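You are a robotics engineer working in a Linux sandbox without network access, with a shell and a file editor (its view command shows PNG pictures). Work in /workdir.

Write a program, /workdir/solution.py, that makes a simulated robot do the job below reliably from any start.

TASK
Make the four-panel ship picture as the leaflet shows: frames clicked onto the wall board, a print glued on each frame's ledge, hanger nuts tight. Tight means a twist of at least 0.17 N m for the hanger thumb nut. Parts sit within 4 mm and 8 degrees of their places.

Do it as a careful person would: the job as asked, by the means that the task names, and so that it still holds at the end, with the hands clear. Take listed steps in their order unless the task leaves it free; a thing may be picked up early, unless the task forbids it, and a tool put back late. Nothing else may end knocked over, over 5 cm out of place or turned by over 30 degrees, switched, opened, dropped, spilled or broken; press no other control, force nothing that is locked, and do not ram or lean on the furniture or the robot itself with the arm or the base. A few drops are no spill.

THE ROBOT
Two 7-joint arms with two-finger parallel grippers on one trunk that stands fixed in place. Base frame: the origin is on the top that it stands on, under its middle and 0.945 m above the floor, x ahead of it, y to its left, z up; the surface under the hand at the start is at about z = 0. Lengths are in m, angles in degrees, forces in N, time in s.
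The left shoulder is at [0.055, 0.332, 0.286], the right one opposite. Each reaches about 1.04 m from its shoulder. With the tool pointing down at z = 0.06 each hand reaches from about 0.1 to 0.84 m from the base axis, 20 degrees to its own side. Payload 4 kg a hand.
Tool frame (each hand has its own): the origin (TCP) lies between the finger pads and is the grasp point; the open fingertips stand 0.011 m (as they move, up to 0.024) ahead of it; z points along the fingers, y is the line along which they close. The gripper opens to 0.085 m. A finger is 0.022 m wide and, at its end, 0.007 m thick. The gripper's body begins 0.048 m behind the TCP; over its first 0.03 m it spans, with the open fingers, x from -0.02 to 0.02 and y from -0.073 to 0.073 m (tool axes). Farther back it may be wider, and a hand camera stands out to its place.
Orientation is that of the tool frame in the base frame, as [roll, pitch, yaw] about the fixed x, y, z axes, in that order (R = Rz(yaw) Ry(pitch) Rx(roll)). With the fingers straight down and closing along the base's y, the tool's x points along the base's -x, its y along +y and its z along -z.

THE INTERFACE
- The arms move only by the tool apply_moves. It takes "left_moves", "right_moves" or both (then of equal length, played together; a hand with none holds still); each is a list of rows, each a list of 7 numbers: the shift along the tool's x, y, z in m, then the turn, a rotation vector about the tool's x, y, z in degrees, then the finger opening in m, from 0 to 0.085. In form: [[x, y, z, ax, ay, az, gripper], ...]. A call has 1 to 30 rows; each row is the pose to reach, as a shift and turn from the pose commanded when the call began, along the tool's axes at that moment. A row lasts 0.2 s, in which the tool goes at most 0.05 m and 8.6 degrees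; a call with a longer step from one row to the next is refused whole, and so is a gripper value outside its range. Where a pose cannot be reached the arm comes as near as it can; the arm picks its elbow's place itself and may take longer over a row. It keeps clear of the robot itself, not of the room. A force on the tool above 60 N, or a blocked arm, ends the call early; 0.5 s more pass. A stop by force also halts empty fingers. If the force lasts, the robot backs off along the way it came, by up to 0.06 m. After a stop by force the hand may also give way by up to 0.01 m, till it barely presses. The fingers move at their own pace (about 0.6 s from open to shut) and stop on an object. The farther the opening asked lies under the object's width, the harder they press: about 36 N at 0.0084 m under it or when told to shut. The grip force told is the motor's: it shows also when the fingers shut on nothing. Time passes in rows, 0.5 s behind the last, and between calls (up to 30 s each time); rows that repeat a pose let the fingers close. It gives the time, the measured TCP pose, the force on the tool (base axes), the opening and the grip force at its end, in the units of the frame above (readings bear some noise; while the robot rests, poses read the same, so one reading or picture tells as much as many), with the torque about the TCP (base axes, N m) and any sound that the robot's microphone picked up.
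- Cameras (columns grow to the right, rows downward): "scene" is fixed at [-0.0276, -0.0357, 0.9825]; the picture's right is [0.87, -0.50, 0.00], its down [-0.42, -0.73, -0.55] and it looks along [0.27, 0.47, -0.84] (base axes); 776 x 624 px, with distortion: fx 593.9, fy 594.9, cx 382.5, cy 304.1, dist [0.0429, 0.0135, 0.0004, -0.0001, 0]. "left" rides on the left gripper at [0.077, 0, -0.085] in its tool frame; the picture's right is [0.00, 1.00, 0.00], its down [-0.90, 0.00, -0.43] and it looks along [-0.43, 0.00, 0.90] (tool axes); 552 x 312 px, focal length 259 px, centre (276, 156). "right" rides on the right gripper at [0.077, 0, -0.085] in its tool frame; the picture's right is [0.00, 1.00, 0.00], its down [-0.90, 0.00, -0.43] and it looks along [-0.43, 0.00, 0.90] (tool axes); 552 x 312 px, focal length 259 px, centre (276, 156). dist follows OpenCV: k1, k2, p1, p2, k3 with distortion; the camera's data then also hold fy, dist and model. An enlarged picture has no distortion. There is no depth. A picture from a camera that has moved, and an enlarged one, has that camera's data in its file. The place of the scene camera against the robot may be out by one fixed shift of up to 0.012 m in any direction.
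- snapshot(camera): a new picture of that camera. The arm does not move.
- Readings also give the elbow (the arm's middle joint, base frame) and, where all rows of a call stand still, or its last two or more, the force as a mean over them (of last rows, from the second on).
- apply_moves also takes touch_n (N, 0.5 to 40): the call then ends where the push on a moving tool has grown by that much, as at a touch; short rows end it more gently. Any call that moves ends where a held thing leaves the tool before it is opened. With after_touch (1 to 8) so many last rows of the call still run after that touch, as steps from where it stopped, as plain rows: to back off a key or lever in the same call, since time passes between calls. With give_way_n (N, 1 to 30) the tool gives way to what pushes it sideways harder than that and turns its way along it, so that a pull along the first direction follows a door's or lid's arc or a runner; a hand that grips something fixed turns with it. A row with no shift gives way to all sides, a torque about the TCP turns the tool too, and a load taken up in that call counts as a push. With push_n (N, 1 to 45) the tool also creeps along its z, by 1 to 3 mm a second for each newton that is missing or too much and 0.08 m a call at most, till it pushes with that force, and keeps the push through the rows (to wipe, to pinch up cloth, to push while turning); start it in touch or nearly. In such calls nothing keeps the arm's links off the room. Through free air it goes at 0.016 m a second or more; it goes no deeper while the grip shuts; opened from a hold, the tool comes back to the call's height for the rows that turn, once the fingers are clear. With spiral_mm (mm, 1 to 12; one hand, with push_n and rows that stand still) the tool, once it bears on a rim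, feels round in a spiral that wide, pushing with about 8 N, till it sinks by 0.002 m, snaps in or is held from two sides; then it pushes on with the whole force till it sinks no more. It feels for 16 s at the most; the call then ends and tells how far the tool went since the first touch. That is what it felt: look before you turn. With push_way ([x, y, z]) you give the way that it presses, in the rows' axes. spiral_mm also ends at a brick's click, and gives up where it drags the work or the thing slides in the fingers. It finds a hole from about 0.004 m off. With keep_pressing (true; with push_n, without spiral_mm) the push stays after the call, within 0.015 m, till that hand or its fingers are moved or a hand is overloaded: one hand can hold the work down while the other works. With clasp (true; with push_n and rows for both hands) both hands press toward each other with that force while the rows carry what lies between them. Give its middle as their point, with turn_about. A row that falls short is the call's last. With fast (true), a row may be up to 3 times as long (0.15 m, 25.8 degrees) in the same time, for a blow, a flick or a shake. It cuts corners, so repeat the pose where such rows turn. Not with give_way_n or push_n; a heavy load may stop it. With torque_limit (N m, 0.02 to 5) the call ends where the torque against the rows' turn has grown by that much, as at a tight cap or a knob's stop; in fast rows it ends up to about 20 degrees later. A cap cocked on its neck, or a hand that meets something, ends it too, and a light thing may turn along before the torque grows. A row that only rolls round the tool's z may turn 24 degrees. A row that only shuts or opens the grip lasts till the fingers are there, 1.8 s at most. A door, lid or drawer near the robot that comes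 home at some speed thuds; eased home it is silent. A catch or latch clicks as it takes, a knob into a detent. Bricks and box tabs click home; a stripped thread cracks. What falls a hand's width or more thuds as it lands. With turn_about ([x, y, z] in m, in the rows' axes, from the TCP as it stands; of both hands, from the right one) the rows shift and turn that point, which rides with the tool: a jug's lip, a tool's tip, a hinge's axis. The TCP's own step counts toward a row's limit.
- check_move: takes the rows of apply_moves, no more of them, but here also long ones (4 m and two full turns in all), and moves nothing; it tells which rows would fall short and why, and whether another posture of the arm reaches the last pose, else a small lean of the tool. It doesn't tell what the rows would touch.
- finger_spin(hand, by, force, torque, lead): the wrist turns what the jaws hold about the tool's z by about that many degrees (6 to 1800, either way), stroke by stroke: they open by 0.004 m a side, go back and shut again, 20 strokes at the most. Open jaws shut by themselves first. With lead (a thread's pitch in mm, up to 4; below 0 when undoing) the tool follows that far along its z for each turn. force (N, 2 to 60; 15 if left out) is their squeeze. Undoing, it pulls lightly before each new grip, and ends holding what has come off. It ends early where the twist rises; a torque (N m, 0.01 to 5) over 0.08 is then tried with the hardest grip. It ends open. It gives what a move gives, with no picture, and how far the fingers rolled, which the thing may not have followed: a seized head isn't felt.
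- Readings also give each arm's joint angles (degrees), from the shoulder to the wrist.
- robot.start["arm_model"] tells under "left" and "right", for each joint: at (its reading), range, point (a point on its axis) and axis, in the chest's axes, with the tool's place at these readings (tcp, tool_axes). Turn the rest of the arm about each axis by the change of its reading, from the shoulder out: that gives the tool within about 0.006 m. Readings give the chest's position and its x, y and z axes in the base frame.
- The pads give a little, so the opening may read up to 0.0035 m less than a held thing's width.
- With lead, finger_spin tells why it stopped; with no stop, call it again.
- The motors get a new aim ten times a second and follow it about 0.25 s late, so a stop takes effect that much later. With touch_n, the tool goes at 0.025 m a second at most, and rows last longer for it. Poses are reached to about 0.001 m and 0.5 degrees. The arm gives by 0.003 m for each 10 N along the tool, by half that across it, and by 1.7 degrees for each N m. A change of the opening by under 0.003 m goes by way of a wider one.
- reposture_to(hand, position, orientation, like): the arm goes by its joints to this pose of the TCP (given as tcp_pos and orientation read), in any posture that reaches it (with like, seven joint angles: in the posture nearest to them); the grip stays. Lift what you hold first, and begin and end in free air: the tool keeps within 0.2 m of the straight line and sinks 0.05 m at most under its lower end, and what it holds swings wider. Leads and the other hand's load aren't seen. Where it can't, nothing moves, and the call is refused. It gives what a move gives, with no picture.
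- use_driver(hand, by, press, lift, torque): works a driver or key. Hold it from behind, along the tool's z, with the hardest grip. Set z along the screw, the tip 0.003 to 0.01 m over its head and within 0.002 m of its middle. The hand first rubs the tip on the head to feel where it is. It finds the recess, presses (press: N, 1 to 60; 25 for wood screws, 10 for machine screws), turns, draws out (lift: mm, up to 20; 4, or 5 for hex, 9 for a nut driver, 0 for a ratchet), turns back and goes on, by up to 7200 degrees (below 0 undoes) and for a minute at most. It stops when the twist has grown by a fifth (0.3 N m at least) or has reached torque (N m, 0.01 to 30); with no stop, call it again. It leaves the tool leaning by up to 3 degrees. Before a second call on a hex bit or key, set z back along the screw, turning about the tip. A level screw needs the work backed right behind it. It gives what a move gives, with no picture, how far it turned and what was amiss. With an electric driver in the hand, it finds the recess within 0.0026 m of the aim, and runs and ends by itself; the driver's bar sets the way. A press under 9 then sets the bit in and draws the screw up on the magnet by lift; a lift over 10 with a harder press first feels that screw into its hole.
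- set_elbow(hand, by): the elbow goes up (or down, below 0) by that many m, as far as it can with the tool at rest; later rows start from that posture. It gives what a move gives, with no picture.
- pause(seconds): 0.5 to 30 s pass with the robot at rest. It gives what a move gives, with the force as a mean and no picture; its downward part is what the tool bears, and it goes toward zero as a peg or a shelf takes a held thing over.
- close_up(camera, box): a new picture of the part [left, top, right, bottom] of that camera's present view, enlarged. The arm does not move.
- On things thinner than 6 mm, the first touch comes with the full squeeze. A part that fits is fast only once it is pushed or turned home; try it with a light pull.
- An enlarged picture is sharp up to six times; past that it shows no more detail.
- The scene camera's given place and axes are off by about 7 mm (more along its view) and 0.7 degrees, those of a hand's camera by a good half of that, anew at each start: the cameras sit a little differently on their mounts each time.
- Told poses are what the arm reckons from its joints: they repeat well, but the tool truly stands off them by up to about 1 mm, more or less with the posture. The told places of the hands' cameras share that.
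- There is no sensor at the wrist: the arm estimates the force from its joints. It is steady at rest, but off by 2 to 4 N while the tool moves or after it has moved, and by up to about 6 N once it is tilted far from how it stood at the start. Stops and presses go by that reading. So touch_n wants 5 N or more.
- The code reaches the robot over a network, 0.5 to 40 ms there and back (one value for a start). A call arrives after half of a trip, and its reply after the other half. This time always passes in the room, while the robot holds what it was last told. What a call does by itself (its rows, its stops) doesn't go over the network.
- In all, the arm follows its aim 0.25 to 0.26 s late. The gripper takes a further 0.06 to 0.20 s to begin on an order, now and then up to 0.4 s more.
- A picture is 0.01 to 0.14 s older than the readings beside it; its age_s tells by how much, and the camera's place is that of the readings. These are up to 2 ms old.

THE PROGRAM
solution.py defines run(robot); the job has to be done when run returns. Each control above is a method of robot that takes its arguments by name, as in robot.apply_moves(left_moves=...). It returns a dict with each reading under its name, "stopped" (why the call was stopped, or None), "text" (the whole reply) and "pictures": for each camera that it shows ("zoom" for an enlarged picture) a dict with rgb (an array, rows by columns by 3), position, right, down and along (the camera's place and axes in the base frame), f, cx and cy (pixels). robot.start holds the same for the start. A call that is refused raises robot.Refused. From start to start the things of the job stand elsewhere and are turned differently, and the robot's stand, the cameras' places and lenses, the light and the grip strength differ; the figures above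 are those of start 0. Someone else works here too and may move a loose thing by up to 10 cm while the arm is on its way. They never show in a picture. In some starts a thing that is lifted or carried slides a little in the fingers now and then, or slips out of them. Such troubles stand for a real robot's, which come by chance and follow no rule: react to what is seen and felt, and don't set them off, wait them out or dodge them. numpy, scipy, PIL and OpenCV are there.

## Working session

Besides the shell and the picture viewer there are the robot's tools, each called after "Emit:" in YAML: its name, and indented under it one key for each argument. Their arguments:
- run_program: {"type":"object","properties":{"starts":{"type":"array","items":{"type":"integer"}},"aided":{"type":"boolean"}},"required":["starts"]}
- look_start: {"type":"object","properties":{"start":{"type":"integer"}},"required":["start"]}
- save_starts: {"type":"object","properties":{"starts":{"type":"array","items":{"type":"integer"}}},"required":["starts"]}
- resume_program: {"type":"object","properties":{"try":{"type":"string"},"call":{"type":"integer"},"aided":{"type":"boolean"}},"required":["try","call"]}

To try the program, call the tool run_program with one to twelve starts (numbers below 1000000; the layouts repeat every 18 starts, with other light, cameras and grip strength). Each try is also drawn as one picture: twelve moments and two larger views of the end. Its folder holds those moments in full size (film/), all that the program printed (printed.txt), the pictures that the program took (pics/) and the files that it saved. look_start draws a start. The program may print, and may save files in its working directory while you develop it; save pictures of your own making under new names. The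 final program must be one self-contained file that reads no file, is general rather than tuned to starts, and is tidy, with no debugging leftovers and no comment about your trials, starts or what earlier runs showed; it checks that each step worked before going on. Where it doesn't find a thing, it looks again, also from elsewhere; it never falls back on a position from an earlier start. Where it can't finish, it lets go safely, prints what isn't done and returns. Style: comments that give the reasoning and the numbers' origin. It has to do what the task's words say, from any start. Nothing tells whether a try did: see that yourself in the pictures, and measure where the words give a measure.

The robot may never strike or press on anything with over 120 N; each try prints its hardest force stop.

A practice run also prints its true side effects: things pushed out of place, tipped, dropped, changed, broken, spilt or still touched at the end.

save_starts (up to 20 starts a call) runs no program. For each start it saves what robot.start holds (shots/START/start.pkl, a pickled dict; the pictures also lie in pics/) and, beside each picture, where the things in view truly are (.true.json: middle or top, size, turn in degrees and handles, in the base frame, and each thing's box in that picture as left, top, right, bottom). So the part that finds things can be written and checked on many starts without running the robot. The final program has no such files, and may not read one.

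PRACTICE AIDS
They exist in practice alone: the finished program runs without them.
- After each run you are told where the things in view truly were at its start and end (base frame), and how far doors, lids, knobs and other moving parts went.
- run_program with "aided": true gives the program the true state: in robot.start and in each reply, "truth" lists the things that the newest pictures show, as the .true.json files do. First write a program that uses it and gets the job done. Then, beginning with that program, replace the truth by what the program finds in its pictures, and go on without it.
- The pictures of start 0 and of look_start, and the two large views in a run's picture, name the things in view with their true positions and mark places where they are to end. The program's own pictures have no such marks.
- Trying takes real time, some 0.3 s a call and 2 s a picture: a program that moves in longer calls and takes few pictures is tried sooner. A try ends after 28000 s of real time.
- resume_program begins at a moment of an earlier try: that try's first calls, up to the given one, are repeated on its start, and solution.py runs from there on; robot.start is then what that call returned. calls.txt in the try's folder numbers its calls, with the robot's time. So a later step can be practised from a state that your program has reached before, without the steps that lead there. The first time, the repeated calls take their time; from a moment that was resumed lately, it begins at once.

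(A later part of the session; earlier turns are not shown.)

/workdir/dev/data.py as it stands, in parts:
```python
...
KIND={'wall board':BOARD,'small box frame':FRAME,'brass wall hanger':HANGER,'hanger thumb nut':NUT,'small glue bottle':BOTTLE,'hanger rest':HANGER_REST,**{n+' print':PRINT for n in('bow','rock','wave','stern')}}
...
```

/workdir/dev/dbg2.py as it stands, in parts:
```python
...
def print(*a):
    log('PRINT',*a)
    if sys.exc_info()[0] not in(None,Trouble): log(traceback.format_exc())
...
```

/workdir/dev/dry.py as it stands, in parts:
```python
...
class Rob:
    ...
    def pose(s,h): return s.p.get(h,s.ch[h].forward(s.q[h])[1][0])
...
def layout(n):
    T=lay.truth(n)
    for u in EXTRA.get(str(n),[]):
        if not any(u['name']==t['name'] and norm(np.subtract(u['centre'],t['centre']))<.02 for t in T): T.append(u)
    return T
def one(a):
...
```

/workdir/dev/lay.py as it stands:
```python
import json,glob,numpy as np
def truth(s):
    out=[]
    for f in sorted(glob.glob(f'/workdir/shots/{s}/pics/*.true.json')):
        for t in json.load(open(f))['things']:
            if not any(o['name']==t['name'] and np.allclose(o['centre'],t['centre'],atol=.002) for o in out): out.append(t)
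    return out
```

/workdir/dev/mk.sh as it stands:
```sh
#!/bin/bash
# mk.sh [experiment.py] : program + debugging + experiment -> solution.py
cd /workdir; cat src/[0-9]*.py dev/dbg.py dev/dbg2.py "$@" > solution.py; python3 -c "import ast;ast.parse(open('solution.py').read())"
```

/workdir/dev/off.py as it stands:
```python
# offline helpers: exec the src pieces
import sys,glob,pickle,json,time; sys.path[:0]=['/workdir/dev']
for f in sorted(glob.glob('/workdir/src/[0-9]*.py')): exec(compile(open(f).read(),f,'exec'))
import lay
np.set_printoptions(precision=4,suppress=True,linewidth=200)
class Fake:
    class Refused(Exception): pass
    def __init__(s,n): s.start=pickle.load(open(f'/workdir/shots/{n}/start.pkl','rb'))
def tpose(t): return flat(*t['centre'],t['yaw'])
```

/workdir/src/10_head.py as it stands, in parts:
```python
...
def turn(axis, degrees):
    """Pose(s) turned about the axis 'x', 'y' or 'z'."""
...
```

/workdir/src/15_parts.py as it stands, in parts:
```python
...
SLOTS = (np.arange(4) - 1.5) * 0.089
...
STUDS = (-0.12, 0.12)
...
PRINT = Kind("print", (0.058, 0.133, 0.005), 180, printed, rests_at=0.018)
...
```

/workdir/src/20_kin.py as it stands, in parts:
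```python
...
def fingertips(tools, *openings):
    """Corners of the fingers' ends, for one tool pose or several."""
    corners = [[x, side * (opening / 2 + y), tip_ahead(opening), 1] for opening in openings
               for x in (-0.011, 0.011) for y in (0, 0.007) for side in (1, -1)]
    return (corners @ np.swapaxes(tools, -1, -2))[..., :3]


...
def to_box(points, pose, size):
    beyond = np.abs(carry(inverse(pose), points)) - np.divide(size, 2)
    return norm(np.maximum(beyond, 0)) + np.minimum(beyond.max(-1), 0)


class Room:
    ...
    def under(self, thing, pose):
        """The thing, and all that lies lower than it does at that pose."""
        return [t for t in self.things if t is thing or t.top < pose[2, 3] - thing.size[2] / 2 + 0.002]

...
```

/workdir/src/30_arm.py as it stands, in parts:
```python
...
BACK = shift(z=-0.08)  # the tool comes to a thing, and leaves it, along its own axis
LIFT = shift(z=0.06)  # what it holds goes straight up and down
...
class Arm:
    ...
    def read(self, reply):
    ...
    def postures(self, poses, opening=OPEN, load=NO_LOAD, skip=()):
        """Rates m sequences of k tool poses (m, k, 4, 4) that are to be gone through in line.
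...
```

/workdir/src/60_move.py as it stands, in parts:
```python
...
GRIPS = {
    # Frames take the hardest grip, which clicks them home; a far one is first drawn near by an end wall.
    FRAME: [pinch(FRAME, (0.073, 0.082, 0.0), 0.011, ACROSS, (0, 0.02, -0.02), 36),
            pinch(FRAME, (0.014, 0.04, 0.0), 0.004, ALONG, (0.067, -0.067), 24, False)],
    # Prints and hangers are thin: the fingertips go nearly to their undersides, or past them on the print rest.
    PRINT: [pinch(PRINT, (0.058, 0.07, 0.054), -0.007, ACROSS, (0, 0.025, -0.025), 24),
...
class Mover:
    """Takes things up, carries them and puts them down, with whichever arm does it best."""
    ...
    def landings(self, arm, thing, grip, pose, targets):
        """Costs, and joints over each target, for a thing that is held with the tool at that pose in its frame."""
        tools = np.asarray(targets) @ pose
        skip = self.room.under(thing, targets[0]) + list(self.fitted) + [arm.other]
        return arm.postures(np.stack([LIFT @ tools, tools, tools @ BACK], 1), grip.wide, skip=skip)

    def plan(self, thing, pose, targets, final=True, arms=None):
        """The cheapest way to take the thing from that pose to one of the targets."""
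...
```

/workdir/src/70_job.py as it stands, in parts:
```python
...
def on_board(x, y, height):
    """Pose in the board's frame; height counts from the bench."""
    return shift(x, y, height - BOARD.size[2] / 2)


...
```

```bash
cd /workdir && cat dev/drawlay.py | head -30; cat dev/data.py | head -40; OMP_NUM_THREADS=1 python3 - <<'EOF'
exec(open('/workdir/dev/dry.py').read().split("def one")[0])
for n in (5,17):
    print(n,[(t['name'][:9],np.round(t['centre'],3).tolist(),t['yaw']) for t in layout(n) if 'yaw' in t and t['name'] in KIND or 'ship' in t['name']])
EOF
```

```text
import sys; sys.path.insert(0,'/workdir/dev')
from lay import *
import cv2
S=400
tiles=[]
for s in range(18):
    im=np.full((int(.9*S),int(1.75*S),3),255,np.uint8)
    def P(x,y): return (int((1.15-y)*S),int((0.72-x)*S))
    for y in(.33,-.33):
        cv2.circle(im,P(.06,y),int(.046*S),(0,0,0),-1)
        for r in(.24,.73): cv2.circle(im,P(.06,y),int(r*S),(200,200,200),1)
    for t in truth(s):
        if 'size' not in t: continue
        c=t['centre']; a=np.radians(t.get('yaw',0)); sx,sy=t['size'][:2]
        n=t['name']
        col=(0,0,0) if 'small box frame' in n else (0,140,200) if 'hanger' in n else (200,0,0) if 'print' in n else (200,0,200) if 'glue' in n else (0,150,0) if 'board' in n else (150,150,150)
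        pts=[P(c[0]+np.cos(a)*u*sx/2-np.sin(a)*v*sy/2,c[1]+np.sin(a)*u*sx/2+np.cos(a)*v*sy/2) for u,v in((1,1),(1,-1),(-1,-1),(-1,1))]
        cv2.polylines(im,[np.array(pts)],True,col,2 if 'nut' in n or 'glue' in n else 1)
        if 'wall board' in n:
            for u in(-.12,.12): cv2.circle(im,P(c[0]+np.cos(a)*u-np.sin(a)*.091,c[1]+np.sin(a)*u+np.cos(a)*.091),3,(0,0,255),-1)
    cv2.putText(im,str(s),(10,30),0,1,(0,0,255),2); cv2.rectangle(im,(0,0),(im.shape[1]-1,im.shape[0]-1),(0,0,0))
    tiles.append(im)
for k in range(2):
    cv2.imwrite(f'/workdir/v/lay{k}.png',np.vstack([np.hstack(tiles[k*9+i*3:k*9+i*3+3]) for i in range(3)]))
exec(open('/workdir/dev/off.py').read())
def loadk(f):
    d=pickle.load(open(f,'rb')); d['pic']['rgb']=cv2.imdecode(d['pic'].pop('png'),1); return d
def ks(run,tag='*'): return [loadk(f) for f in sorted(glob.glob(f'/workdir/runs/{run}/k???_{tag}.pkl'))]
RUNS=['024_start29']+['025_start%d'%s for s in(19,24,26,30,32)]
def show(ims,out='/workdir/v/m.png',cols=3,w=None):
    ims=[np.dstack([i]*3) if i.ndim==2 else i for i in ims]; ims=[np.clip(i,0,255).astype(np.uint8) for i in ims]
    if w: ims=[cv2.resize(i,(w,int(i.shape[0]*w/i.shape[1])),interpolation=cv2.INTER_AREA if w<i.shape[1] else cv2.INTER_CUBIC) for i in ims]
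    h=max(i.shape[0] for i in ims); W=max(i.shape[1] for i in ims); ims=[np.pad(i,((0,h-i.shape[0]),(0,W-i.shape[1]),(0,0))) for i in ims]
    while len(ims)%cols: ims.append(np.zeros_like(ims[0]))
    cv2.imwrite(out,np.vstack([np.hstack(ims[i:i+cols]) for i in range(0,len(ims),cols)])[:,:,::-1])
class FA:
    def __init__(s,room): s.room=room; s.mount=np.eye(4); s.tint=np.ones(3); s.held=None
def views(run,tag='*',arms=None):
    room=Room(); arms=arms or {h:FA(room) for h in('left','right')}; out=[]
    for k in ks(run,tag):
        a=arms[k['side']]; a.pose=k['tool']; a.opening=k['opening']; v=View(k['pic'],a); v.k=k; out.append(v)
    return out
KIND={'wall board':BOARD,'small box frame':FRAME,'brass wall hanger':HANGER,'hanger thumb nut':NUT,'small glue bottle':BOTTLE,'hanger rest':HANGER_REST,**{n+' print':PRINT for n in('bow','rock','wave','stern')}}
def things(run):
    out=[]
    for t in pickle.load(open(f'/workdir/runs/{run}/truth.pkl','rb')):
        if t['name'] in KIND:
            k=KIND[t['name']]; p=tpose(t)
            if k is BOARD: p[2,3]=.007
            if k is PRINT: p[2,3]=.0205
            if k is BOTTLE: p[2,3]=.0625
            if k is HANGER_REST: p=p@turn('z',90)
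            th=Thing(k,p); th.name=t['name']; th.t=t; out.append(th)
    return out
def draw(v,kind,pose,im=None,sc=1,col=(0,255,0)):
    if im is None: im=cv2.resize(v.rgb,None,fx=sc,fy=sc,interpolation=cv2.INTER_CUBIC).clip(0,255).astype(np.uint8)
    P=carry(pose,v.edges(kind,pose,())[0]); ok=slice(None)
    for u in (v.pixels(P[ok])+.5)*sc-.5: cv2.circle(im,tuple(np.int32(u*16)),12,col,-1,cv2.LINE_AA,4)
    return im
5 [('wall boar', [0.318, 0.5, 0.015], -90.0), ('rock prin', [0.414, 0.189, 0.021], -90.0), ('bow print', [0.25, 0.189, 0.021], -90.0), ('stern pri', [0.414, 0.099, 0.021], -90.0), ('wave prin', [0.25, 0.099, 0.021], -90.0), ('brass wal', [0.317, 0.858, 0.002], 71.0), ('brass wal', [0.104, 0.662, 0.002], 129.0), ('small box', [0.198, 0.834, 0.011], -90.0), ('small box', [0.239, 1.005, 0.011], 81.0), ('small box', [0.49, 0.823, 0.011], -113.0), ('small box', [0.442, 0.982, 0.011], 136.0), ('hanger th', [0.453, 0.004, 0.007], 114.0), ('hanger th', [0.17, 0.345, 0.007], -127.0)]
17 [('wall boar', [0.318, 0.5, 0.015], -90.0), ('rock prin', [0.482, 0.117, 0.021], -107.0), ('bow print', [0.325, 0.164, 0.021], -107.0), ('stern pri', [0.456, 0.031, 0.021], -107.0), ('wave prin', [0.299, 0.078, 0.021], -107.0), ('brass wal', [0.188, 0.738, 0.002], -72.0), ('brass wal', [0.145, 0.636, 0.002], -163.0), ('small box', [0.262, 0.818, 0.011], -90.0), ('small box', [0.282, 0.978, 0.011], 139.0), ('small box', [0.431, 0.818, 0.011], -92.0), ('small box', [0.499, 0.995, 0.011], 134.0), ('hanger th', [0.133, 0.51, 0.007], 102.0), ('hanger th', [0.18, 0.537, 0.007], 136.0), ('ship pict', [0.539, 0.5, 0.133], -90.0)]
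```

```bash
cd /workdir && cat > /tmp/d.py <<'EOF'
exec(open('/workdir/dev/dry.py').read().split("if __name__")[0])
_rf=Mover.reach_for
def rf(s,t,plan):
    if not np.isfinite(plan.cost):
        import builtins
        x=(SLOTS[0] if t.kind is PRINT else STUDS[1]); seat=SEATS[t.kind]; T=s.board.pose@on_board(x,seat.y,seat.height)@turn('z',seat.turns)
        builtins.print(t.name,t.pose[:3,3],'target',T[0][:3,3],'leaflet',s.room.leaflet[:3,3])
        for arm in s.arms:
            for g in GRIPS[t.kind]:
                tools=t.pose@g.poses; under=s.room.under(t,t.pose)
                c,j=arm.postures(np.stack([tools@BACK,tools,LIFT@tools],1),g.wide,skip=under+[arm.other])
                tips=fingertips(tools,g.wide,g.width); room=[tips[...,2]]+[to_box(tips,u.pose,u.size) for u in under if u is not t]
                l=np.array([s.landings(arm,t,g,p,T)[0].min() for p in g.poses])
                builtins.print(arm.side,'pick ok',np.isfinite(c).sum(),'tips ok',(np.min(room,(0,2))>-.0015).sum(),'land ok',np.isfinite(l).sum(),'both',np.isfinite(c+l).sum(),len(c))
        raise SystemExit
    return _rf(s,t,plan)
Mover.reach_for=rf
for n in (5,17):
    try: one((n,0))
    except SystemExit: pass
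EOF
OMP_NUM_THREADS=1 python3 /tmp/d.py
```

```text
nut [0.453 0.004 0.007] target [0.4085 0.38   0.031 ] leaflet [0.438 0.5   0.   ]
left pick ok 0 tips ok 108 land ok 108 both 0 108
right pick ok 0 tips ok 108 land ok 72 both 0 108
rock print [0.482 0.117 0.021] target [0.3    0.6335 0.0338] leaflet [0.4425 0.5    0.    ]
left pick ok 0 tips ok 30 land ok 30 both 0 30
left pick ok 0 tips ok 42 land ok 41 both 0 42
right pick ok 0 tips ok 30 land ok 0 both 0 30
right pick ok 0 tips ok 42 land ok 0 both 0 42
```

```bash
cd /workdir && dev/mk.sh
```

```text
(no output)
```

Emit:
run_program:
  starts: [54,109,110,112,113,115,116,118,119,120,122,125]
  aided: true

```text
start 54: the program ran to its end; ended at 2042 s after 1022 calls; force stops 0; side effects: none; picture: runs/035_start54/film.png
truly, at the start (base frame, m): wall board middle [0.318, 0.5, 0.015], turned -90.0 degrees; rock print middle [0.482, 0.13, 0.021], turned -92.0 degrees; bow print middle [0.318, 0.135, 0.021], turned -92.0 degrees; stern print middle [0.479, 0.04, 0.021], turned -92.0 degrees; wave print middle [0.315, 0.045, 0.021], turned -92.0 degrees; brass wall hanger middle [0.132, 0.565, 0.002], turned 54.0 degrees; brass wall hanger middle [0.17, 0.741, 0.002], turned -70.0 degrees; small box frame middle [0.228, 0.851, 0.011], turned -123.0 degrees; small box frame middle [0.378, 0.996, 0.011], turned -2.0 degrees; small box frame middle [0.495, 0.797, 0.011], turned -86.0 degrees; small box frame middle [0.504, 0.951, 0.011], turned 4.0 degrees; hanger thumb nut middle [0.134, 0.235, 0.007], turned -34.0 degrees; hanger thumb nut middle [0.186, 0.298, 0.007], turned 174.0 degrees; print rest middle [0.398, 0.087, 0.009], turned -92.0 degrees; small glue bottle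 middle [0.381, 0.228, 0.063], turned -95.0 degrees; fourth turn button middle [0.336, -0.137, 0.026], turned to 0.0 degrees (shut 0.0, open 110.0)
truly, at the end (base frame, m): wall board middle [0.318, 0.5, 0.015], turned -90.0 degrees; rock print middle [0.482, 0.13, 0.021], turned -92.0 degrees; bow print middle [0.318, 0.135, 0.021], turned -92.0 degrees; stern print middle [0.479, 0.04, 0.021], turned -92.0 degrees; wave print middle [0.315, 0.045, 0.021], turned -92.0 degrees; brass wall hanger middle [0.132, 0.565, 0.002], turned 54.0 degrees; brass wall hanger middle [0.17, 0.741, 0.002], turned -70.0 degrees; small box frame middle [0.228, 0.851, 0.011], turned -123.0 degrees; small box frame middle [0.378, 0.996, 0.011], turned -2.0 degrees; small box frame middle [0.495, 0.797, 0.011], turned -86.0 degrees; small box frame middle [0.3, 0.633, 0.025], turned 90.0 degrees; hanger thumb nut middle [0.134, 0.235, 0.007], turned -34.0 degrees; hanger thumb nut middle [0.186, 0.298, 0.007], turned 174.0 degrees; hanger rest middle [0.32, 0.732, 0.005], turned 0.0 degrees
truly, parts that move: fourth turn button turns from 0 (shut) to 110 (open) degrees: 0 at the start, 0 to 0 on the way, 0 at the end; fifth turn button turns from 0 (shut) to 110 (open) degrees: 0 at the start, 0 to 0 on the way, 0 at the end; third turn button turns from 0 (shut) to 110 (open) degrees: 0 at the start, 0 to 0 on the way, 0 at the end; sixth turn button turns from 0 (shut) to 110 (open) degrees: 0 at the start, 0 to 0 on the way, 0 at the end; second turn button turns from 0 (shut) to 110 (open) degrees: 0 at the start, 0 to 0 on the way, 0 at the end

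start 109: the program ran to its end; ended at 6238 s after 2937 calls; force stops 0; side effects: none; picture: runs/035_start109/film.png
truly, at the start (base frame, m): wall board middle [0.309, 0.459, 0.015], turned -89.0 degrees; rock print middle [0.395, 0.125, 0.021], turned -93.0 degrees; bow print middle [0.231, 0.133, 0.021], turned -93.0 degrees; stern print middle [0.39, 0.035, 0.021], turned -93.0 degrees; wave print middle [0.226, 0.044, 0.021], turned -93.0 degrees; brass wall hanger middle [0.069, 0.732, 0.002], turned 105.0 degrees; brass wall hanger middle [0.347, 0.691, 0.012], turned 125.0 degrees; small box frame middle [0.28, 0.767, 0.011], turned -88.0 degrees; small box frame middle [0.182, 0.932, 0.011], turned -27.0 degrees; small box frame middle [0.494, 0.778, 0.011], turned -88.0 degrees; small box frame middle [0.497, 0.914, 0.011], turned -100.0 degrees; hanger thumb nut middle [0.239, 0.216, 0.007], turned -174.0 degrees; hanger thumb nut middle [0.136, 0.243, 0.007], turned -21.0 degrees; ship picture leaflet middle [0.534, 0.44, 0.133], turned -93.0 degrees; small glue bottle middle [0.375, 0.217, 0.063], turned -88.0 degrees; hanger rest middle [0.32, 0.682, 0.005], turned 0.0 degrees
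truly, at the end (base frame, m): wall board middle [0.309, 0.459, 0.015], turned -89.0 degrees; rock print middle [0.395, 0.125, 0.021], turned -93.0 degrees; bow print middle [0.231, 0.133, 0.021], turned -93.0 degrees; stern print middle [0.39, 0.035, 0.021], turned -93.0 degrees; wave print middle [0.226, 0.044, 0.021], turned -93.0 degrees; brass wall hanger middle [0.069, 0.732, 0.002], turned 105.0 degrees; brass wall hanger middle [0.347, 0.691, 0.012], turned 125.0 degrees; small box frame middle [0.28, 0.767, 0.011], turned -88.0 degrees; small box frame middle [0.291, 0.503, 0.025], turned -89.0 degrees; small box frame middle [0.292, 0.414, 0.025], turned 91.0 degrees; small box frame middle [0.289, 0.592, 0.025], turned 91.0 degrees; hanger thumb nut middle [0.239, 0.216, 0.007], turned -174.0 degrees; hanger thumb nut middle [0.136, 0.243, 0.007], turned -21.0 degrees; hanger rest middle [0.32, 0.682, 0.005], turned 0.0 degrees; first turn button middle [0.336, -0.373, 0.026], turned to 0.0 degrees (shut 0.0, open 110.0)
truly, parts that move: second turn button turns from 0 (shut) to 110 (open) degrees: 0 at the start, 0 to 0 on the way, 0 at the end; sixth turn button turns from 0 (shut) to 110 (open) degrees: 0 at the start, 0 to 0 on the way, 0 at the end; third turn button turns from 0 (shut) to 110 (open) degrees: 0 at the start, 0 to 0 on the way, 0 at the end; fourth turn button turns from 0 (shut) to 110 (open) degrees: 0 at the start, 0 to 0 on the way, 0 at the end; fifth turn button turns from 0 (shut) to 110 (open) degrees: 0 at the start, 0 to 0 on the way, 0 at the end; first turn button turns from 0 (shut) to 110 (open) degrees: 0 at the start, 0 to 0 on the way, 0 at the end

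start 110: the program ran to its end; ended at 3380 s after 1603 calls; force stops 0; side effects: none; picture: runs/035_start110/film.png
truly, at the start (base frame, m): wall board middle [0.32, 0.504, 0.015], turned -90.0 degrees; rock print middle [0.418, 0.19, 0.021], turned -90.0 degrees; bow print middle [0.254, 0.189, 0.021], turned -90.0 degrees; stern print middle [0.419, 0.1, 0.021], turned -90.0 degrees; wave print middle [0.255, 0.099, 0.021], turned -90.0 degrees; brass wall hanger middle [0.149, 0.482, 0.002], turned -67.0 degrees; brass wall hanger middle [0.096, 0.55, 0.002], turned 156.0 degrees; small box frame middle [0.279, 0.84, 0.011], turned -86.0 degrees; small box frame middle [0.354, 1.006, 0.011], turned 179.0 degrees; small box frame middle [0.509, 0.813, 0.011], turned -116.0 degrees; small box frame middle [0.499, 0.992, 0.011], turned 136.0 degrees; hanger thumb nut middle [0.153, 0.398, 0.007], turned 135.0 degrees; fifth turn button middle [0.415, -0.137, 0.026], turned to 0.0 degrees (shut 0.0, open 110.0); fourth turn button middle [0.336, -0.137, 0.026], turned to 0.0 degrees (shut 0.0, open 110.0); print rest middle [0.336, 0.144, 0.009], turned -90.0 degrees; long walnut moulding middle [0.365, -0.139, 0.011], turned 0.0 degrees
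truly, at the end (base frame, m): wall board middle [0.321, 0.504, 0.015], turned -90.0 degrees; rock print middle [0.418, 0.19, 0.021], turned -90.0 degrees; bow print middle [0.254, 0.189, 0.021], turned -90.0 degrees; stern print middle [0.419, 0.1, 0.021], turned -90.0 degrees; wave print middle [0.255, 0.099, 0.021], turned -90.0 degrees; brass wall hanger middle [0.149, 0.482, 0.002], turned -67.0 degrees; brass wall hanger middle [0.096, 0.55, 0.002], turned 156.0 degrees; small box frame middle [0.303, 0.549, 0.025], turned -90.0 degrees; small box frame middle [0.354, 1.006, 0.011], turned 179.0 degrees; small box frame middle [0.509, 0.813, 0.011], turned -116.0 degrees; small box frame middle [0.302, 0.638, 0.025], turned -90.0 degrees; hanger thumb nut middle [0.153, 0.398, 0.007], turned 135.0 degrees; hanger rest middle [0.32, 0.732, 0.005], turned 0.0 degrees
truly, parts that move: fifth turn button turns from 0 (shut) to 110 (open) degrees: 0 at the start, 0 to 0 on the way, 0 at the end; fourth turn button turns from 0 (shut) to 110 (open) degrees: 0 at the start, 0 to 0 on the way, 0 at the end; second turn button turns from 0 (shut) to 110 (open) degrees: 0 at the start, 0 to 0 on the way, 0 at the end; first turn button turns from 0 (shut) to 110 (open) degrees: 0 at the start, 0 to 0 on the way, 0 at the end; sixth turn button turns from 0 (shut) to 110 (open) degrees: 0 at the start, 0 to 0 on the way, 0 at the end

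start 112: the program ran to its end; ended at 414 s after 201 calls; force stops 0; side effects: none; picture: runs/035_start112/film.png
truly, at the start (base frame, m): wall board middle [0.268, 0.5, 0.015], turned -90.0 degrees; rock print middle [0.395, 0.146, 0.021], turned -87.0 degrees; bow print middle [0.232, 0.139, 0.021], turned -87.0 degrees; stern print middle [0.399, 0.057, 0.021], turned -87.0 degrees; wave print middle [0.236, 0.049, 0.021], turned -87.0 degrees; brass wall hanger middle [0.107, 0.683, 0.002], turned 120.0 degrees; brass wall hanger middle [0.1, 0.978, 0.002], turned -106.0 degrees; small box frame middle [0.058, 0.783, 0.011], turned -86.0 degrees; small box frame middle [0.149, 0.884, 0.011], turned -91.0 degrees; small box frame middle [0.416, 0.806, 0.011], turned 85.0 degrees; small box frame middle [0.372, 0.947, 0.011], turned -113.0 degrees; hanger thumb nut middle [0.05, 0.476, 0.007], turned -96.0 degrees; hanger thumb nut middle [0.234, 0.254, 0.007], turned -53.0 degrees; ship picture leaflet middle [0.491, 0.495, 0.133], turned -90.0 degrees; print rest middle [0.315, 0.098, 0.009], turned -87.0 degrees; fifth turn button middle [0.365, -0.137, 0.026], turned to 0.0 degrees (shut 0.0, open 110.0)
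truly, at the end (base frame, m): wall board middle [0.268, 0.5, 0.015], turned -90.0 degrees; rock print middle [0.395, 0.146, 0.021], turned -87.0 degrees; bow print middle [0.232, 0.139, 0.021], turned -87.0 degrees; stern print middle [0.399, 0.057, 0.021], turned -87.0 degrees; wave print middle [0.236, 0.049, 0.021], turned -87.0 degrees; brass wall hanger middle [0.107, 0.683, 0.002], turned 120.0 degrees; brass wall hanger middle [0.1, 0.978, 0.002], turned -106.0 degrees; small box frame middle [0.058, 0.783, 0.011], turned -86.0 degrees; small box frame middle [0.15, 0.883, 0.011], turned -91.0 degrees; small box frame middle [0.416, 0.806, 0.011], turned 85.0 degrees; small box frame middle [0.161, 0.8, 0.033], turned -60.0 degrees; hanger thumb nut middle [0.05, 0.476, 0.007], turned -96.0 degrees; hanger thumb nut middle [0.234, 0.254, 0.007], turned -53.0 degrees; hanger rest middle [0.27, 0.732, 0.005], turned 0.0 degrees; ship picture leaflet middle [0.491, 0.495, 0.133], turned -90.0 degrees
truly, parts that move: fifth turn button turns from 0 (shut) to 110 (open) degrees: 0 at the start, 0 to 0 on the way, 0 at the end; second turn button turns from 0 (shut) to 110 (open) degrees: 0 at the start, 0 to 0 on the way, 0 at the end; fourth turn button turns from 0 (shut) to 110 (open) degrees: 0 at the start, 0 to 0 on the way, 0 at the end; sixth turn button turns from 0 (shut) to 110 (open) degrees: 0 at the start, 0 to 0 on the way, 0 at the end; third turn button turns from 0 (shut) to 110 (open) degrees: 0 at the start, 0 to 0 on the way, 0 at the end

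start 113: the program ran to its end; ended at 2738 s after 1279 calls; force stops 0; side effects: none; picture: runs/035_start113/film.png
truly, at the start (base frame, m): wall board middle [0.318, 0.5, 0.015], turned -90.0 degrees; rock print middle [0.414, 0.189, 0.021], turned -90.0 degrees; bow print middle [0.25, 0.189, 0.021], turned -90.0 degrees; stern print middle [0.414, 0.099, 0.021], turned -90.0 degrees; wave print middle [0.25, 0.099, 0.021], turned -90.0 degrees; brass wall hanger middle [0.317, 0.858, 0.002], turned 71.0 degrees; brass wall hanger middle [0.104, 0.662, 0.002], turned 129.0 degrees; small box frame middle [0.198, 0.834, 0.011], turned -90.0 degrees; small box frame middle [0.239, 1.005, 0.011], turned 81.0 degrees; small box frame middle [0.49, 0.823, 0.011], turned -113.0 degrees; small box frame middle [0.442, 0.982, 0.011], turned 136.0 degrees; hanger thumb nut middle [0.453, 0.004, 0.007], turned 114.0 degrees; hanger thumb nut middle [0.17, 0.345, 0.007], turned -127.0 degrees; print rest middle [0.332, 0.144, 0.009], turned -90.0 degrees; fourth turn button middle [0.336, -0.137, 0.026], turned to 0.0 degrees (shut 0.0, open 110.0); fifth turn button middle [0.415, -0.137, 0.026], turned to 0.0 degrees (shut 0.0, open 110.0)
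truly, at the end (base frame, m): wall board middle [0.318, 0.5, 0.015], turned -90.0 degrees; rock print middle [0.414, 0.189, 0.021], turned -90.0 degrees; bow print middle [0.25, 0.189, 0.021], turned -90.0 degrees; stern print middle [0.414, 0.099, 0.021], turned -90.0 degrees; wave print middle [0.25, 0.099, 0.021], turned -90.0 degrees; brass wall hanger middle [0.317, 0.858, 0.002], turned 71.0 degrees; brass wall hanger middle [0.104, 0.662, 0.002], turned 129.0 degrees; small box frame middle [0.198, 0.834, 0.011], turned -90.0 degrees; small box frame middle [0.239, 1.005, 0.011], turned 81.0 degrees; small box frame middle [0.49, 0.823, 0.011], turned -113.0 degrees; small box frame middle [0.442, 0.982, 0.011], turned 136.0 degrees; hanger thumb nut middle [0.453, 0.004, 0.007], turned 114.0 degrees; hanger thumb nut middle [0.17, 0.345, 0.007], turned -127.0 degrees; hanger rest middle [0.32, 0.732, 0.005], turned 0.0 degrees
truly, parts that move: fourth turn button turns from 0 (shut) to 110 (open) degrees: 0 at the start, 0 to 0 on the way, 0 at the end; fifth turn button turns from 0 (shut) to 110 (open) degrees: 0 at the start, 0 to 0 on the way, 0 at the end; second turn button turns from 0 (shut) to 110 (open) degrees: 0 at the start, 0 to 0 on the way, 0 at the end; first turn button turns from 0 (shut) to 110 (open) degrees: 0 at the start, 0 to 0 on the way, 0 at the end; sixth turn button turns from 0 (shut) to 110 (open) degrees: 0 at the start, 0 to 0 on the way, 0 at the end

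start 115: the program ran to its end; ended at 1850 s after 832 calls; force stops 0; side effects: none; picture: runs/035_start115/film.png
truly, at the start (base frame, m): wall board middle [0.298, 0.486, 0.015], turned 89.0 degrees; rock print middle [0.481, 0.169, 0.021], turned -90.0 degrees; bow print middle [0.317, 0.17, 0.021], turned -90.0 degrees; stern print middle [0.481, 0.079, 0.021], turned -90.0 degrees; wave print middle [0.317, 0.08, 0.021], turned -90.0 degrees; brass wall hanger middle [0.161, 0.737, 0.002], turned -17.0 degrees; brass wall hanger middle [0.133, 0.614, 0.002], turned -26.0 degrees; small box frame middle [0.28, 0.817, 0.011], turned -88.0 degrees; small box frame middle [0.102, 0.915, 0.011], turned -111.0 degrees; small box frame middle [0.47, 0.848, 0.011], turned -82.0 degrees; small box frame middle [0.442, 1.011, 0.011], turned -125.0 degrees; hanger thumb nut middle [0.281, 0.249, 0.007], turned -11.0 degrees; hanger thumb nut middle [0.169, 0.121, 0.007], turned 16.0 degrees; print rest middle [0.399, 0.124, 0.009], turned -90.0 degrees; fourth turn button middle [0.336, -0.137, 0.026], turned to 0.0 degrees (shut 0.0, open 110.0); fifth turn button middle [0.415, -0.137, 0.026], turned to 0.0 degrees (shut 0.0, open 110.0)
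truly, at the end (base frame, m): wall board middle [0.298, 0.486, 0.015], turned 89.0 degrees; rock print middle [0.481, 0.169, 0.021], turned -90.0 degrees; bow print middle [0.317, 0.17, 0.021], turned -90.0 degrees; stern print middle [0.481, 0.079, 0.021], turned -90.0 degrees; wave print middle [0.317, 0.08, 0.021], turned -90.0 degrees; brass wall hanger middle [0.161, 0.737, 0.002], turned -17.0 degrees; brass wall hanger middle [0.133, 0.614, 0.002], turned -26.0 degrees; small box frame middle [0.28, 0.817, 0.011], turned -88.0 degrees; small box frame middle [0.102, 0.915, 0.011], turned -111.0 degrees; small box frame middle [0.47, 0.848, 0.011], turned -82.0 degrees; small box frame middle [0.442, 1.011, 0.011], turned -125.0 degrees; hanger thumb nut middle [0.281, 0.249, 0.007], turned -11.0 degrees; hanger thumb nut middle [0.169, 0.121, 0.007], turned 16.0 degrees; hanger rest middle [0.32, 0.732, 0.005], turned 0.0 degrees
truly, parts that move: fourth turn button turns from 0 (shut) to 110 (open) degrees: 0 at the start, 0 to 0 on the way, 0 at the end; fifth turn button turns from 0 (shut) to 110 (open) degrees: 0 at the start, 0 to 0 on the way, 0 at the end; second turn button turns from 0 (shut) to 110 (open) degrees: 0 at the start, 0 to 0 on the way, 0 at the end; sixth turn button turns from 0 (shut) to 110 (open) degrees: 0 at the start, 0 to 0 on the way, 0 at the end; first turn button turns from 0 (shut) to 110 (open) degrees: 0 at the start, 0 to 0 on the way, 0 at the end

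start 116: the program ran to its end; ended at 2159 s after 1108 calls; force stops 0; side effects: none; picture: runs/035_start116/film.png
truly, at the start (base frame, m): wall board middle [0.268, 0.45, 0.015], turned -90.0 degrees; rock print middle [0.422, 0.139, 0.021], turned -89.0 degrees; bow print middle [0.258, 0.136, 0.021], turned -89.0 degrees; stern print middle [0.424, 0.049, 0.021], turned -89.0 degrees; wave print middle [0.26, 0.046, 0.021], turned -89.0 degrees; brass wall hanger middle [0.034, 0.64, 0.002], turned -179.0 degrees; brass wall hanger middle [0.375, 0.692, 0.002], turned 67.0 degrees; small box frame middle [0.236, 0.757, 0.011], turned -97.0 degrees; small box frame middle [0.17, 0.955, 0.011], turned -136.0 degrees; small box frame middle [0.42, 0.769, 0.011], turned -90.0 degrees; small box frame middle [0.368, 0.891, 0.011], turned 65.0 degrees; hanger thumb nut middle [0.106, 0.426, 0.007], turned 14.0 degrees; hanger thumb nut middle [0.453, -0.064, 0.007], turned 114.0 degrees; print rest middle [0.341, 0.092, 0.009], turned -89.0 degrees; small glue bottle middle [0.317, 0.218, 0.063], turned -93.0 degrees; fifth turn button middle [0.365, -0.187, 0.026], turned to 0.0 degrees (shut 0.0, open 110.0)
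truly, at the end (base frame, m): wall board middle [0.268, 0.45, 0.015], turned -90.0 degrees; rock print middle [0.422, 0.139, 0.021], turned -89.0 degrees; bow print middle [0.258, 0.136, 0.021], turned -89.0 degrees; stern print middle [0.424, 0.049, 0.021], turned -89.0 degrees; wave print middle [0.26, 0.046, 0.021], turned -89.0 degrees; brass wall hanger middle [0.034, 0.64, 0.002], turned -179.0 degrees; brass wall hanger middle [0.375, 0.692, 0.002], turned 67.0 degrees; small box frame middle [0.25, 0.494, 0.025], turned -90.0 degrees; small box frame middle [0.25, 0.583, 0.025], turned -90.0 degrees; small box frame middle [0.48, 0.765, 0.011], turned -90.0 degrees; small box frame middle [0.368, 0.891, 0.011], turned 65.0 degrees; hanger thumb nut middle [0.106, 0.426, 0.007], turned 14.0 degrees; hanger thumb nut middle [0.453, -0.064, 0.007], turned 114.0 degrees; hanger rest middle [0.27, 0.682, 0.005], turned 0.0 degrees; first turn button middle [0.286, -0.373, 0.026], turned to 0.0 degrees (shut 0.0, open 110.0); long walnut moulding middle [0.315, -0.375, 0.011], turned 0.0 degrees
truly, parts that move: fifth turn button turns from 0 (shut) to 110 (open) degrees: 0 at the start, 0 to 0 on the way, 0 at the end; sixth turn button turns from 0 (shut) to 110 (open) degrees: 0 at the start, 0 to 0 on the way, 0 at the end; fourth turn button turns from 0 (shut) to 110 (open) degrees: 0 at the start, 0 to 0 on the way, 0 at the end; third turn button turns from 0 (shut) to 110 (open) degrees: 0 at the start, 0 to 0 on the way, 0 at the end; first turn button turns from 0 (shut) to 110 (open) degrees: 0 at the start, 0 to 0 on the way, 0 at the end

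start 118: the program ran to its end; ended at 3122 s after 1469 calls; force stops 0; side effects: none; picture: runs/035_start118/film.png
truly, at the start (base frame, m): wall board middle [0.315, 0.436, 0.015], turned -89.0 degrees; rock print middle [0.425, 0.13, 0.021], turned -88.0 degrees; bow print middle [0.261, 0.126, 0.021], turned -88.0 degrees; stern print middle [0.427, 0.04, 0.021], turned -88.0 degrees; wave print middle [0.263, 0.036, 0.021], turned -88.0 degrees; brass wall hanger middle [0.079, 0.658, 0.002], turned -86.0 degrees; brass wall hanger middle [0.36, 0.679, 0.012], turned 27.0 degrees; small box frame middle [0.224, 0.753, 0.011], turned -90.0 degrees; small box frame middle [0.266, 0.9, 0.011], turned -106.0 degrees; small box frame middle [0.402, 0.786, 0.011], turned -90.0 degrees; small box frame middle [0.451, 0.951, 0.011], turned 79.0 degrees; hanger thumb nut middle [0.143, 0.408, 0.007], turned -8.0 degrees; hanger thumb nut middle [0.43, -0.085, 0.007], turned 77.0 degrees; print rest middle [0.344, 0.083, 0.009], turned -88.0 degrees; small glue bottle middle [0.37, 0.21, 0.063], turned -100.0 degrees; fourth turn button middle [0.336, -0.187, 0.026], turned to 0.0 degrees (shut 0.0, open 110.0)
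truly, at the end (base frame, m): wall board middle [0.315, 0.436, 0.015], turned -89.0 degrees; rock print middle [0.425, 0.13, 0.021], turned -88.0 degrees; bow print middle [0.261, 0.126, 0.021], turned -88.0 degrees; stern print middle [0.427, 0.04, 0.021], turned -88.0 degrees; wave print middle [0.263, 0.036, 0.021], turned -88.0 degrees; brass wall hanger middle [0.079, 0.658, 0.002], turned -86.0 degrees; brass wall hanger middle [0.36, 0.679, 0.012], turned 27.0 degrees; small box frame middle [0.298, 0.392, 0.025], turned 91.0 degrees; small box frame middle [0.296, 0.57, 0.025], turned -89.0 degrees; small box frame middle [0.297, 0.481, 0.025], turned -89.0 degrees; small box frame middle [0.451, 0.951, 0.011], turned 79.0 degrees; hanger thumb nut middle [0.143, 0.408, 0.007], turned -8.0 degrees; hanger rest middle [0.297, 0.67, 0.005], turned 13.0 degrees; first turn button middle [0.336, -0.373, 0.026], turned to 0.0 degrees (shut 0.0, open 110.0)
truly, parts that move: fourth turn button turns from 0 (shut) to 110 (open) degrees: 0 at the start, 0 to 0 on the way, 0 at the end; fifth turn button turns from 0 (shut) to 110 (open) degrees: 0 at the start, 0 to 0 on the way, 0 at the end; third turn button turns from 0 (shut) to 110 (open) degrees: 0 at the start, 0 to 0 on the way, 0 at the end; sixth turn button turns from 0 (shut) to 110 (open) degrees: 0 at the start, 0 to 0 on the way, 0 at the end; first turn button turns from 0 (shut) to 110 (open) degrees: 0 at the start, 0 to 0 on the way, 0 at the end

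start 119: the program ran to its end; ended at 398 s after 179 calls; force stops 0; side effects: none; picture: runs/035_start119/film.png
truly, at the start (base frame, m): wall board middle [0.222, 0.515, 0.015], turned 1.0 degrees; rock print middle [0.429, 0.165, 0.021], turned -91.0 degrees; bow print middle [0.265, 0.168, 0.021], turned -91.0 degrees; stern print middle [0.427, 0.075, 0.021], turned -91.0 degrees; wave print middle [0.263, 0.078, 0.021], turned -91.0 degrees; brass wall hanger middle [0.224, 0.731, 0.008], turned -77.0 degrees; brass wall hanger middle [0.182, 0.673, 0.002], turned 114.0 degrees; small box frame middle [0.241, 0.814, 0.011], turned 77.0 degrees; small box frame middle [0.242, 0.98, 0.011], turned 103.0 degrees; small box frame middle [0.452, 0.819, 0.011], turned -97.0 degrees; small box frame middle [0.486, 0.982, 0.011], turned 40.0 degrees; hanger thumb nut middle [0.362, 0.34, 0.007], turned -137.0 degrees; hanger thumb nut middle [0.361, -0.053, 0.007], turned -164.0 degrees; print rest middle [0.346, 0.122, 0.009], turned -91.0 degrees; fifth turn button middle [0.415, -0.137, 0.026], turned to 0.0 degrees (shut 0.0, open 110.0); fourth turn button middle [0.336, -0.137, 0.026], turned to 0.0 degrees (shut 0.0, open 110.0)
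truly, at the end (base frame, m): wall board middle [0.222, 0.515, 0.015], turned 1.0 degrees; rock print middle [0.429, 0.165, 0.021], turned -91.0 degrees; bow print middle [0.265, 0.168, 0.021], turned -91.0 degrees; stern print middle [0.427, 0.075, 0.021], turned -91.0 degrees; wave print middle [0.263, 0.078, 0.021], turned -91.0 degrees; brass wall hanger middle [0.224, 0.731, 0.008], turned -77.0 degrees; brass wall hanger middle [0.182, 0.673, 0.002], turned 114.0 degrees; small box frame middle [0.241, 0.814, 0.011], turned 77.0 degrees; small box frame middle [0.242, 0.98, 0.011], turned 103.0 degrees; small box frame middle [0.445, 0.838, 0.011], turned -96.0 degrees; small box frame middle [0.386, 0.899, 0.024], turned 121.0 degrees; hanger thumb nut middle [0.361, -0.053, 0.007], turned -164.0 degrees; hanger rest middle [0.32, 0.732, 0.005], turned 0.0 degrees
truly, parts that move: fifth turn button turns from 0 (shut) to 110 (open) degrees: 0 at the start, 0 to 0 on the way, 0 at the end; fourth turn button turns from 0 (shut) to 110 (open) degrees: 0 at the start, 0 to 0 on the way, 0 at the end; second turn button turns from 0 (shut) to 110 (open) degrees: 0 at the start, 0 to 0 on the way, 0 at the end; first turn button turns from 0 (shut) to 110 (open) degrees: 0 at the start, 0 to 0 on the way, 0 at the end; sixth turn button turns from 0 (shut) to 110 (open) degrees: 0 at the start, 0 to 0 on the way, 0 at the end

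start 120: the program ran to its end; ended at 9202 s after 4248 calls; force stops 0; side effects: none; picture: runs/035_start120/film.png
truly, at the start (base frame, m): wall board middle [0.213, -0.089, 0.015], turned -85.0 degrees; rock print middle [0.453, -0.419, 0.021], turned -90.0 degrees; bow print middle [0.289, -0.42, 0.021], turned -90.0 degrees; stern print middle [0.454, -0.509, 0.021], turned -90.0 degrees; wave print middle [0.29, -0.51, 0.021], turned -90.0 degrees; brass wall hanger middle [0.289, 0.282, 0.002], turned 90.0 degrees; small box frame middle [0.123, 0.172, 0.011], turned -99.0 degrees; small box frame middle [0.207, 0.361, 0.011], turned -80.0 degrees; small box frame middle [0.43, 0.216, 0.011], turned -83.0 degrees; small box frame middle [0.492, 0.358, 0.011], turned -1.0 degrees; hanger thumb nut middle [0.052, -0.252, 0.007], turned -155.0 degrees; hanger thumb nut middle [0.472, -0.599, 0.007], turned 156.0 degrees; ship picture leaflet middle [0.533, -0.113, 0.133], turned -87.0 degrees; print rest middle [0.371, -0.464, 0.009], turned -90.0 degrees; fifth turn button middle [0.415, -0.737, 0.026], turned to 0.0 degrees (shut 0.0, open 110.0); fourth turn button middle [0.336, -0.737, 0.026], turned to 0.0 degrees (shut 0.0, open 110.0)
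truly, at the end (base frame, m): wall board middle [0.213, -0.089, 0.015], turned -85.0 degrees; rock print middle [0.453, -0.419, 0.021], turned -90.0 degrees; bow print middle [0.289, -0.42, 0.021], turned -90.0 degrees; stern print middle [0.454, -0.509, 0.021], turned -90.0 degrees; wave print middle [0.29, -0.51, 0.021], turned -90.0 degrees; brass wall hanger middle [0.289, 0.282, 0.002], turned 90.0 degrees; brass wall hanger middle [0.336, 0.135, 0.012], turned -92.0 degrees; small box frame middle [0.2, -0.135, 0.025], turned -85.0 degrees; small box frame middle [0.183, 0.042, 0.025], turned -85.0 degrees; small box frame middle [0.43, 0.216, 0.011], turned -83.0 degrees; small box frame middle [0.191, -0.047, 0.025], turned -85.0 degrees; hanger thumb nut middle [0.052, -0.252, 0.007], turned -155.0 degrees; hanger thumb nut middle [0.472, -0.599, 0.007], turned 156.0 degrees; fourth turn button middle [0.336, -0.737, 0.026], turned to 0.0 degrees (shut 0.0, open 110.0); print rest middle [0.371, -0.464, 0.009], turned -90.0 degrees; long walnut moulding middle [0.365, -0.739, 0.011], turned 0.0 degrees
truly, parts that move: fifth turn button turns from 0 (shut) to 110 (open) degrees: 0 at the start, 0 to 0 on the way, 0 at the end; fourth turn button turns from 0 (shut) to 110 (open) degrees: 0 at the start, 0 to 0 on the way, 0 at the end

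start 122: the program ran to its end; ended at 2000 s after 920 calls; force stops 0; side effects: none; picture: runs/035_start122/film.png
truly, at the start (base frame, m): wall board middle [0.324, 0.198, 0.015], turned -91.0 degrees; rock print middle [0.416, -0.173, 0.021], turned -86.0 degrees; bow print middle [0.252, -0.184, 0.021], turned -86.0 degrees; stern print middle [0.422, -0.262, 0.021], turned -86.0 degrees; wave print middle [0.258, -0.274, 0.021], turned -86.0 degrees; brass wall hanger middle [0.318, 0.441, 0.012], turned -91.0 degrees; small box frame middle [0.28, 0.517, 0.011], turned -88.0 degrees; small box frame middle [0.224, 0.682, 0.011], turned -52.0 degrees; small box frame middle [0.472, 0.537, 0.011], turned -90.0 degrees; small box frame middle [0.414, 0.703, 0.011], turned -21.0 degrees; hanger thumb nut middle [0.203, -0.034, 0.007], turned 120.0 degrees; hanger thumb nut middle [0.093, 0.1, 0.007], turned -35.0 degrees; small glue bottle middle [0.418, -0.06, 0.063], turned -85.0 degrees; ship picture leaflet middle [0.541, 0.207, 0.133], turned -90.0 degrees; hanger rest middle [0.275, 0.442, 0.005], turned -1.0 degrees; print rest middle [0.337, -0.223, 0.009], turned -86.0 degrees
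truly, at the end (base frame, m): wall board middle [0.324, 0.198, 0.015], turned -91.0 degrees; rock print middle [0.416, -0.173, 0.021], turned -86.0 degrees; bow print middle [0.252, -0.184, 0.021], turned -86.0 degrees; stern print middle [0.422, -0.262, 0.021], turned -86.0 degrees; wave print middle [0.258, -0.274, 0.021], turned -86.0 degrees; brass wall hanger middle [0.151, 0.414, 0.002], turned -6.0 degrees; brass wall hanger middle [0.318, 0.441, 0.012], turned -91.0 degrees; small box frame middle [0.307, 0.243, 0.025], turned -91.0 degrees; small box frame middle [0.308, 0.332, 0.025], turned -90.0 degrees; small box frame middle [0.305, 0.154, 0.025], turned -90.0 degrees; small box frame middle [0.414, 0.703, 0.011], turned -21.0 degrees; hanger thumb nut middle [0.203, -0.034, 0.007], turned 120.0 degrees; hanger thumb nut middle [0.093, 0.1, 0.007], turned -35.0 degrees; first turn button middle [0.335, -0.623, 0.026], turned to 0.0 degrees (shut 0.0, open 110.0); sixth turn button middle [0.375, -0.561, 0.026], turned to 0.0 degrees (shut 0.0, open 110.0); hanger rest middle [0.275, 0.442, 0.005], turned -1.0 degrees
truly, parts that move: fourth turn button turns from 0 (shut) to 110 (open) degrees: 0 at the start, 0 to 0 on the way, 0 at the end; fifth turn button turns from 0 (shut) to 110 (open) degrees: 0 at the start, 0 to 0 on the way, 0 at the end; third turn button turns from 0 (shut) to 110 (open) degrees: 0 at the start, 0 to 0 on the way, 0 at the end; sixth turn button turns from 0 (shut) to 110 (open) degrees: 0 at the start, 0 to 0 on the way, 0 at the end; first turn button turns from 0 (shut) to 110 (open) degrees: 0 at the start, 0 to 0 on the way, 0 at the end

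start 125: the program ran to its end; ended at 2830 s after 1327 calls; force stops 0; side effects: none; picture: runs/035_start125/film.png
truly, at the start (base frame, m): wall board middle [0.318, 0.5, 0.015], turned -90.0 degrees; rock print middle [0.482, 0.117, 0.021], turned -107.0 degrees; bow print middle [0.325, 0.164, 0.021], turned -107.0 degrees; stern print middle [0.456, 0.031, 0.021], turned -107.0 degrees; wave print middle [0.299, 0.078, 0.021], turned -107.0 degrees; brass wall hanger middle [0.188, 0.738, 0.002], turned -72.0 degrees; brass wall hanger middle [0.145, 0.636, 0.002], turned -163.0 degrees; small box frame middle [0.262, 0.818, 0.011], turned -90.0 degrees; small box frame middle [0.282, 0.978, 0.011], turned 139.0 degrees; small box frame middle [0.431, 0.818, 0.011], turned -92.0 degrees; small box frame middle [0.499, 0.995, 0.011], turned 134.0 degrees; hanger thumb nut middle [0.133, 0.51, 0.007], turned 102.0 degrees; hanger thumb nut middle [0.18, 0.537, 0.007], turned 136.0 degrees; print rest middle [0.391, 0.098, 0.009], turned -107.0 degrees; fourth turn button middle [0.336, -0.137, 0.026], turned to 0.0 degrees (shut 0.0, open 110.0); fifth turn button middle [0.415, -0.137, 0.026], turned to 0.0 degrees (shut 0.0, open 110.0)
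truly, at the end (base frame, m): wall board middle [0.318, 0.5, 0.015], turned -90.0 degrees; rock print middle [0.482, 0.117, 0.021], turned -107.0 degrees; bow print middle [0.325, 0.164, 0.021], turned -107.0 degrees; stern print middle [0.456, 0.031, 0.021], turned -107.0 degrees; wave print middle [0.299, 0.078, 0.021], turned -107.0 degrees; brass wall hanger middle [0.188, 0.738, 0.002], turned -72.0 degrees; brass wall hanger middle [0.145, 0.636, 0.002], turned -163.0 degrees; small box frame middle [0.3, 0.633, 0.025], turned -90.0 degrees; small box frame middle [0.282, 0.978, 0.011], turned 139.0 degrees; small box frame middle [0.3, 0.455, 0.025], turned 90.0 degrees; small box frame middle [0.3, 0.544, 0.025], turned -90.0 degrees; hanger thumb nut middle [0.133, 0.51, 0.007], turned 102.0 degrees; hanger thumb nut middle [0.18, 0.537, 0.007], turned 136.0 degrees; hanger rest middle [0.32, 0.732, 0.005], turned 0.0 degrees
truly, parts that move: fourth turn button turns from 0 (shut) to 110 (open) degrees: 0 at the start, 0 to 0 on the way, 0 at the end; fifth turn button turns from 0 (shut) to 110 (open) degrees: 0 at the start, 0 to 0 on the way, 0 at the end; second turn button turns from 0 (shut) to 110 (open) degrees: 0 at the start, 0 to 0 on the way, 0 at the end; first turn button turns from 0 (shut) to 110 (open) degrees: 0 at the start, 0 to 0 on the way, 0 at the end; sixth turn button turns from 0 (shut) to 110 (open) degrees: 0 at the start, 0 to 0 on the way, 0 at the end
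```

```bash
cd /workdir; for d in runs/035*; do echo "== $(basename $d) $(grep '^STEP' $d/log.txt | tail -1)"; grep -a "^PRINT\|Error" $d/log.txt | cut -c1-110 | uniq -c | head -7; done
```

```text
== 035_start109 STEP 4 click on frame 4 call 788 t 1675
      5 PRINT click on frame 3: the frame is not to be found
      4 PRINT click on frame 4: the frame is not to be found
      1 PRINT click on frame 4: the frame is not where it was
      2 PRINT click on frame 4: the frame is not to be found
      1 PRINT click on frame 4: the frame is not where it was
== 035_start110 STEP 3 click on frame 3 call 200 t 426
      1 PRINT click on frame 2: the frame is not to be found
      6 PRINT click on frame 3: the frame is not to be found
      1 PRINT click on frame 3: the frame is not where it was
      1 PRINT click on frame 3: the frame is not to be found
== 035_start112 STEP 1 click on frame 1 call 40 t 0
      1 PRINT click on frame 1: the frame is not between the fingers
      6 PRINT click on frame 1: the frame is not where it was
      1 PRINT click on frame 1: the frame does not show in the fingers
== 035_start113 STEP 1 click on frame 1 call 38 t 0
      8 PRINT click on frame 1: the frame is not to be found
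== 035_start115 STEP 1 click on frame 1 call 39 t 0
      3 PRINT click on frame 1: the frame is not where it was
      1 PRINT click on frame 1: the frame is not between the fingers
      4 PRINT click on frame 1: the frame is not to be found
== 035_start116 STEP 3 click on frame 3 call 159 t 345
      1 PRINT click on frame 2: the frame is not to be found
      1 PRINT click on frame 2: the left arm was stopped: stopped (left hand): the held thing left the tool; the comma
      1 PRINT click on frame 2: the frame is not where it was
      3 PRINT click on frame 3: the frame is not where it was
      5 PRINT click on frame 3: the frame is not to be found
== 035_start118 STEP 4 click on frame 4 call 123 t 283
      8 PRINT click on frame 4: the frame is not to be found
== 035_start119 STEP 1 click on frame 1 call 38 t 0
      1 PRINT click on frame 1: the frame is not where it was
      1 PRINT click on frame 1: the frame is not between the fingers
      6 PRINT click on frame 1: the frame is not where it was
== 035_start120 STEP 4 click on frame 4 call 1035 t 2208
      6 PRINT click on frame 3: the frame is not to be found
      8 PRINT click on frame 4: the frame is not to be found
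== 035_start122 STEP 4 click on frame 4 call 839 t 1846
      5 PRINT click on frame 2: the frame is not to be found
      8 PRINT click on frame 4: the frame is out of reach
== 035_start125 STEP 4 click on frame 4 call 106 t 267
      8 PRINT click on frame 4: the frame is not to be found
== 035_start54 STEP 2 click on frame 2 call 63 t 180
      5 PRINT click on frame 2: the frame is not to be found
      2 PRINT click on frame 2: the frame is not where it was
      1 PRINT click on frame 2: the frame is not to be found
```

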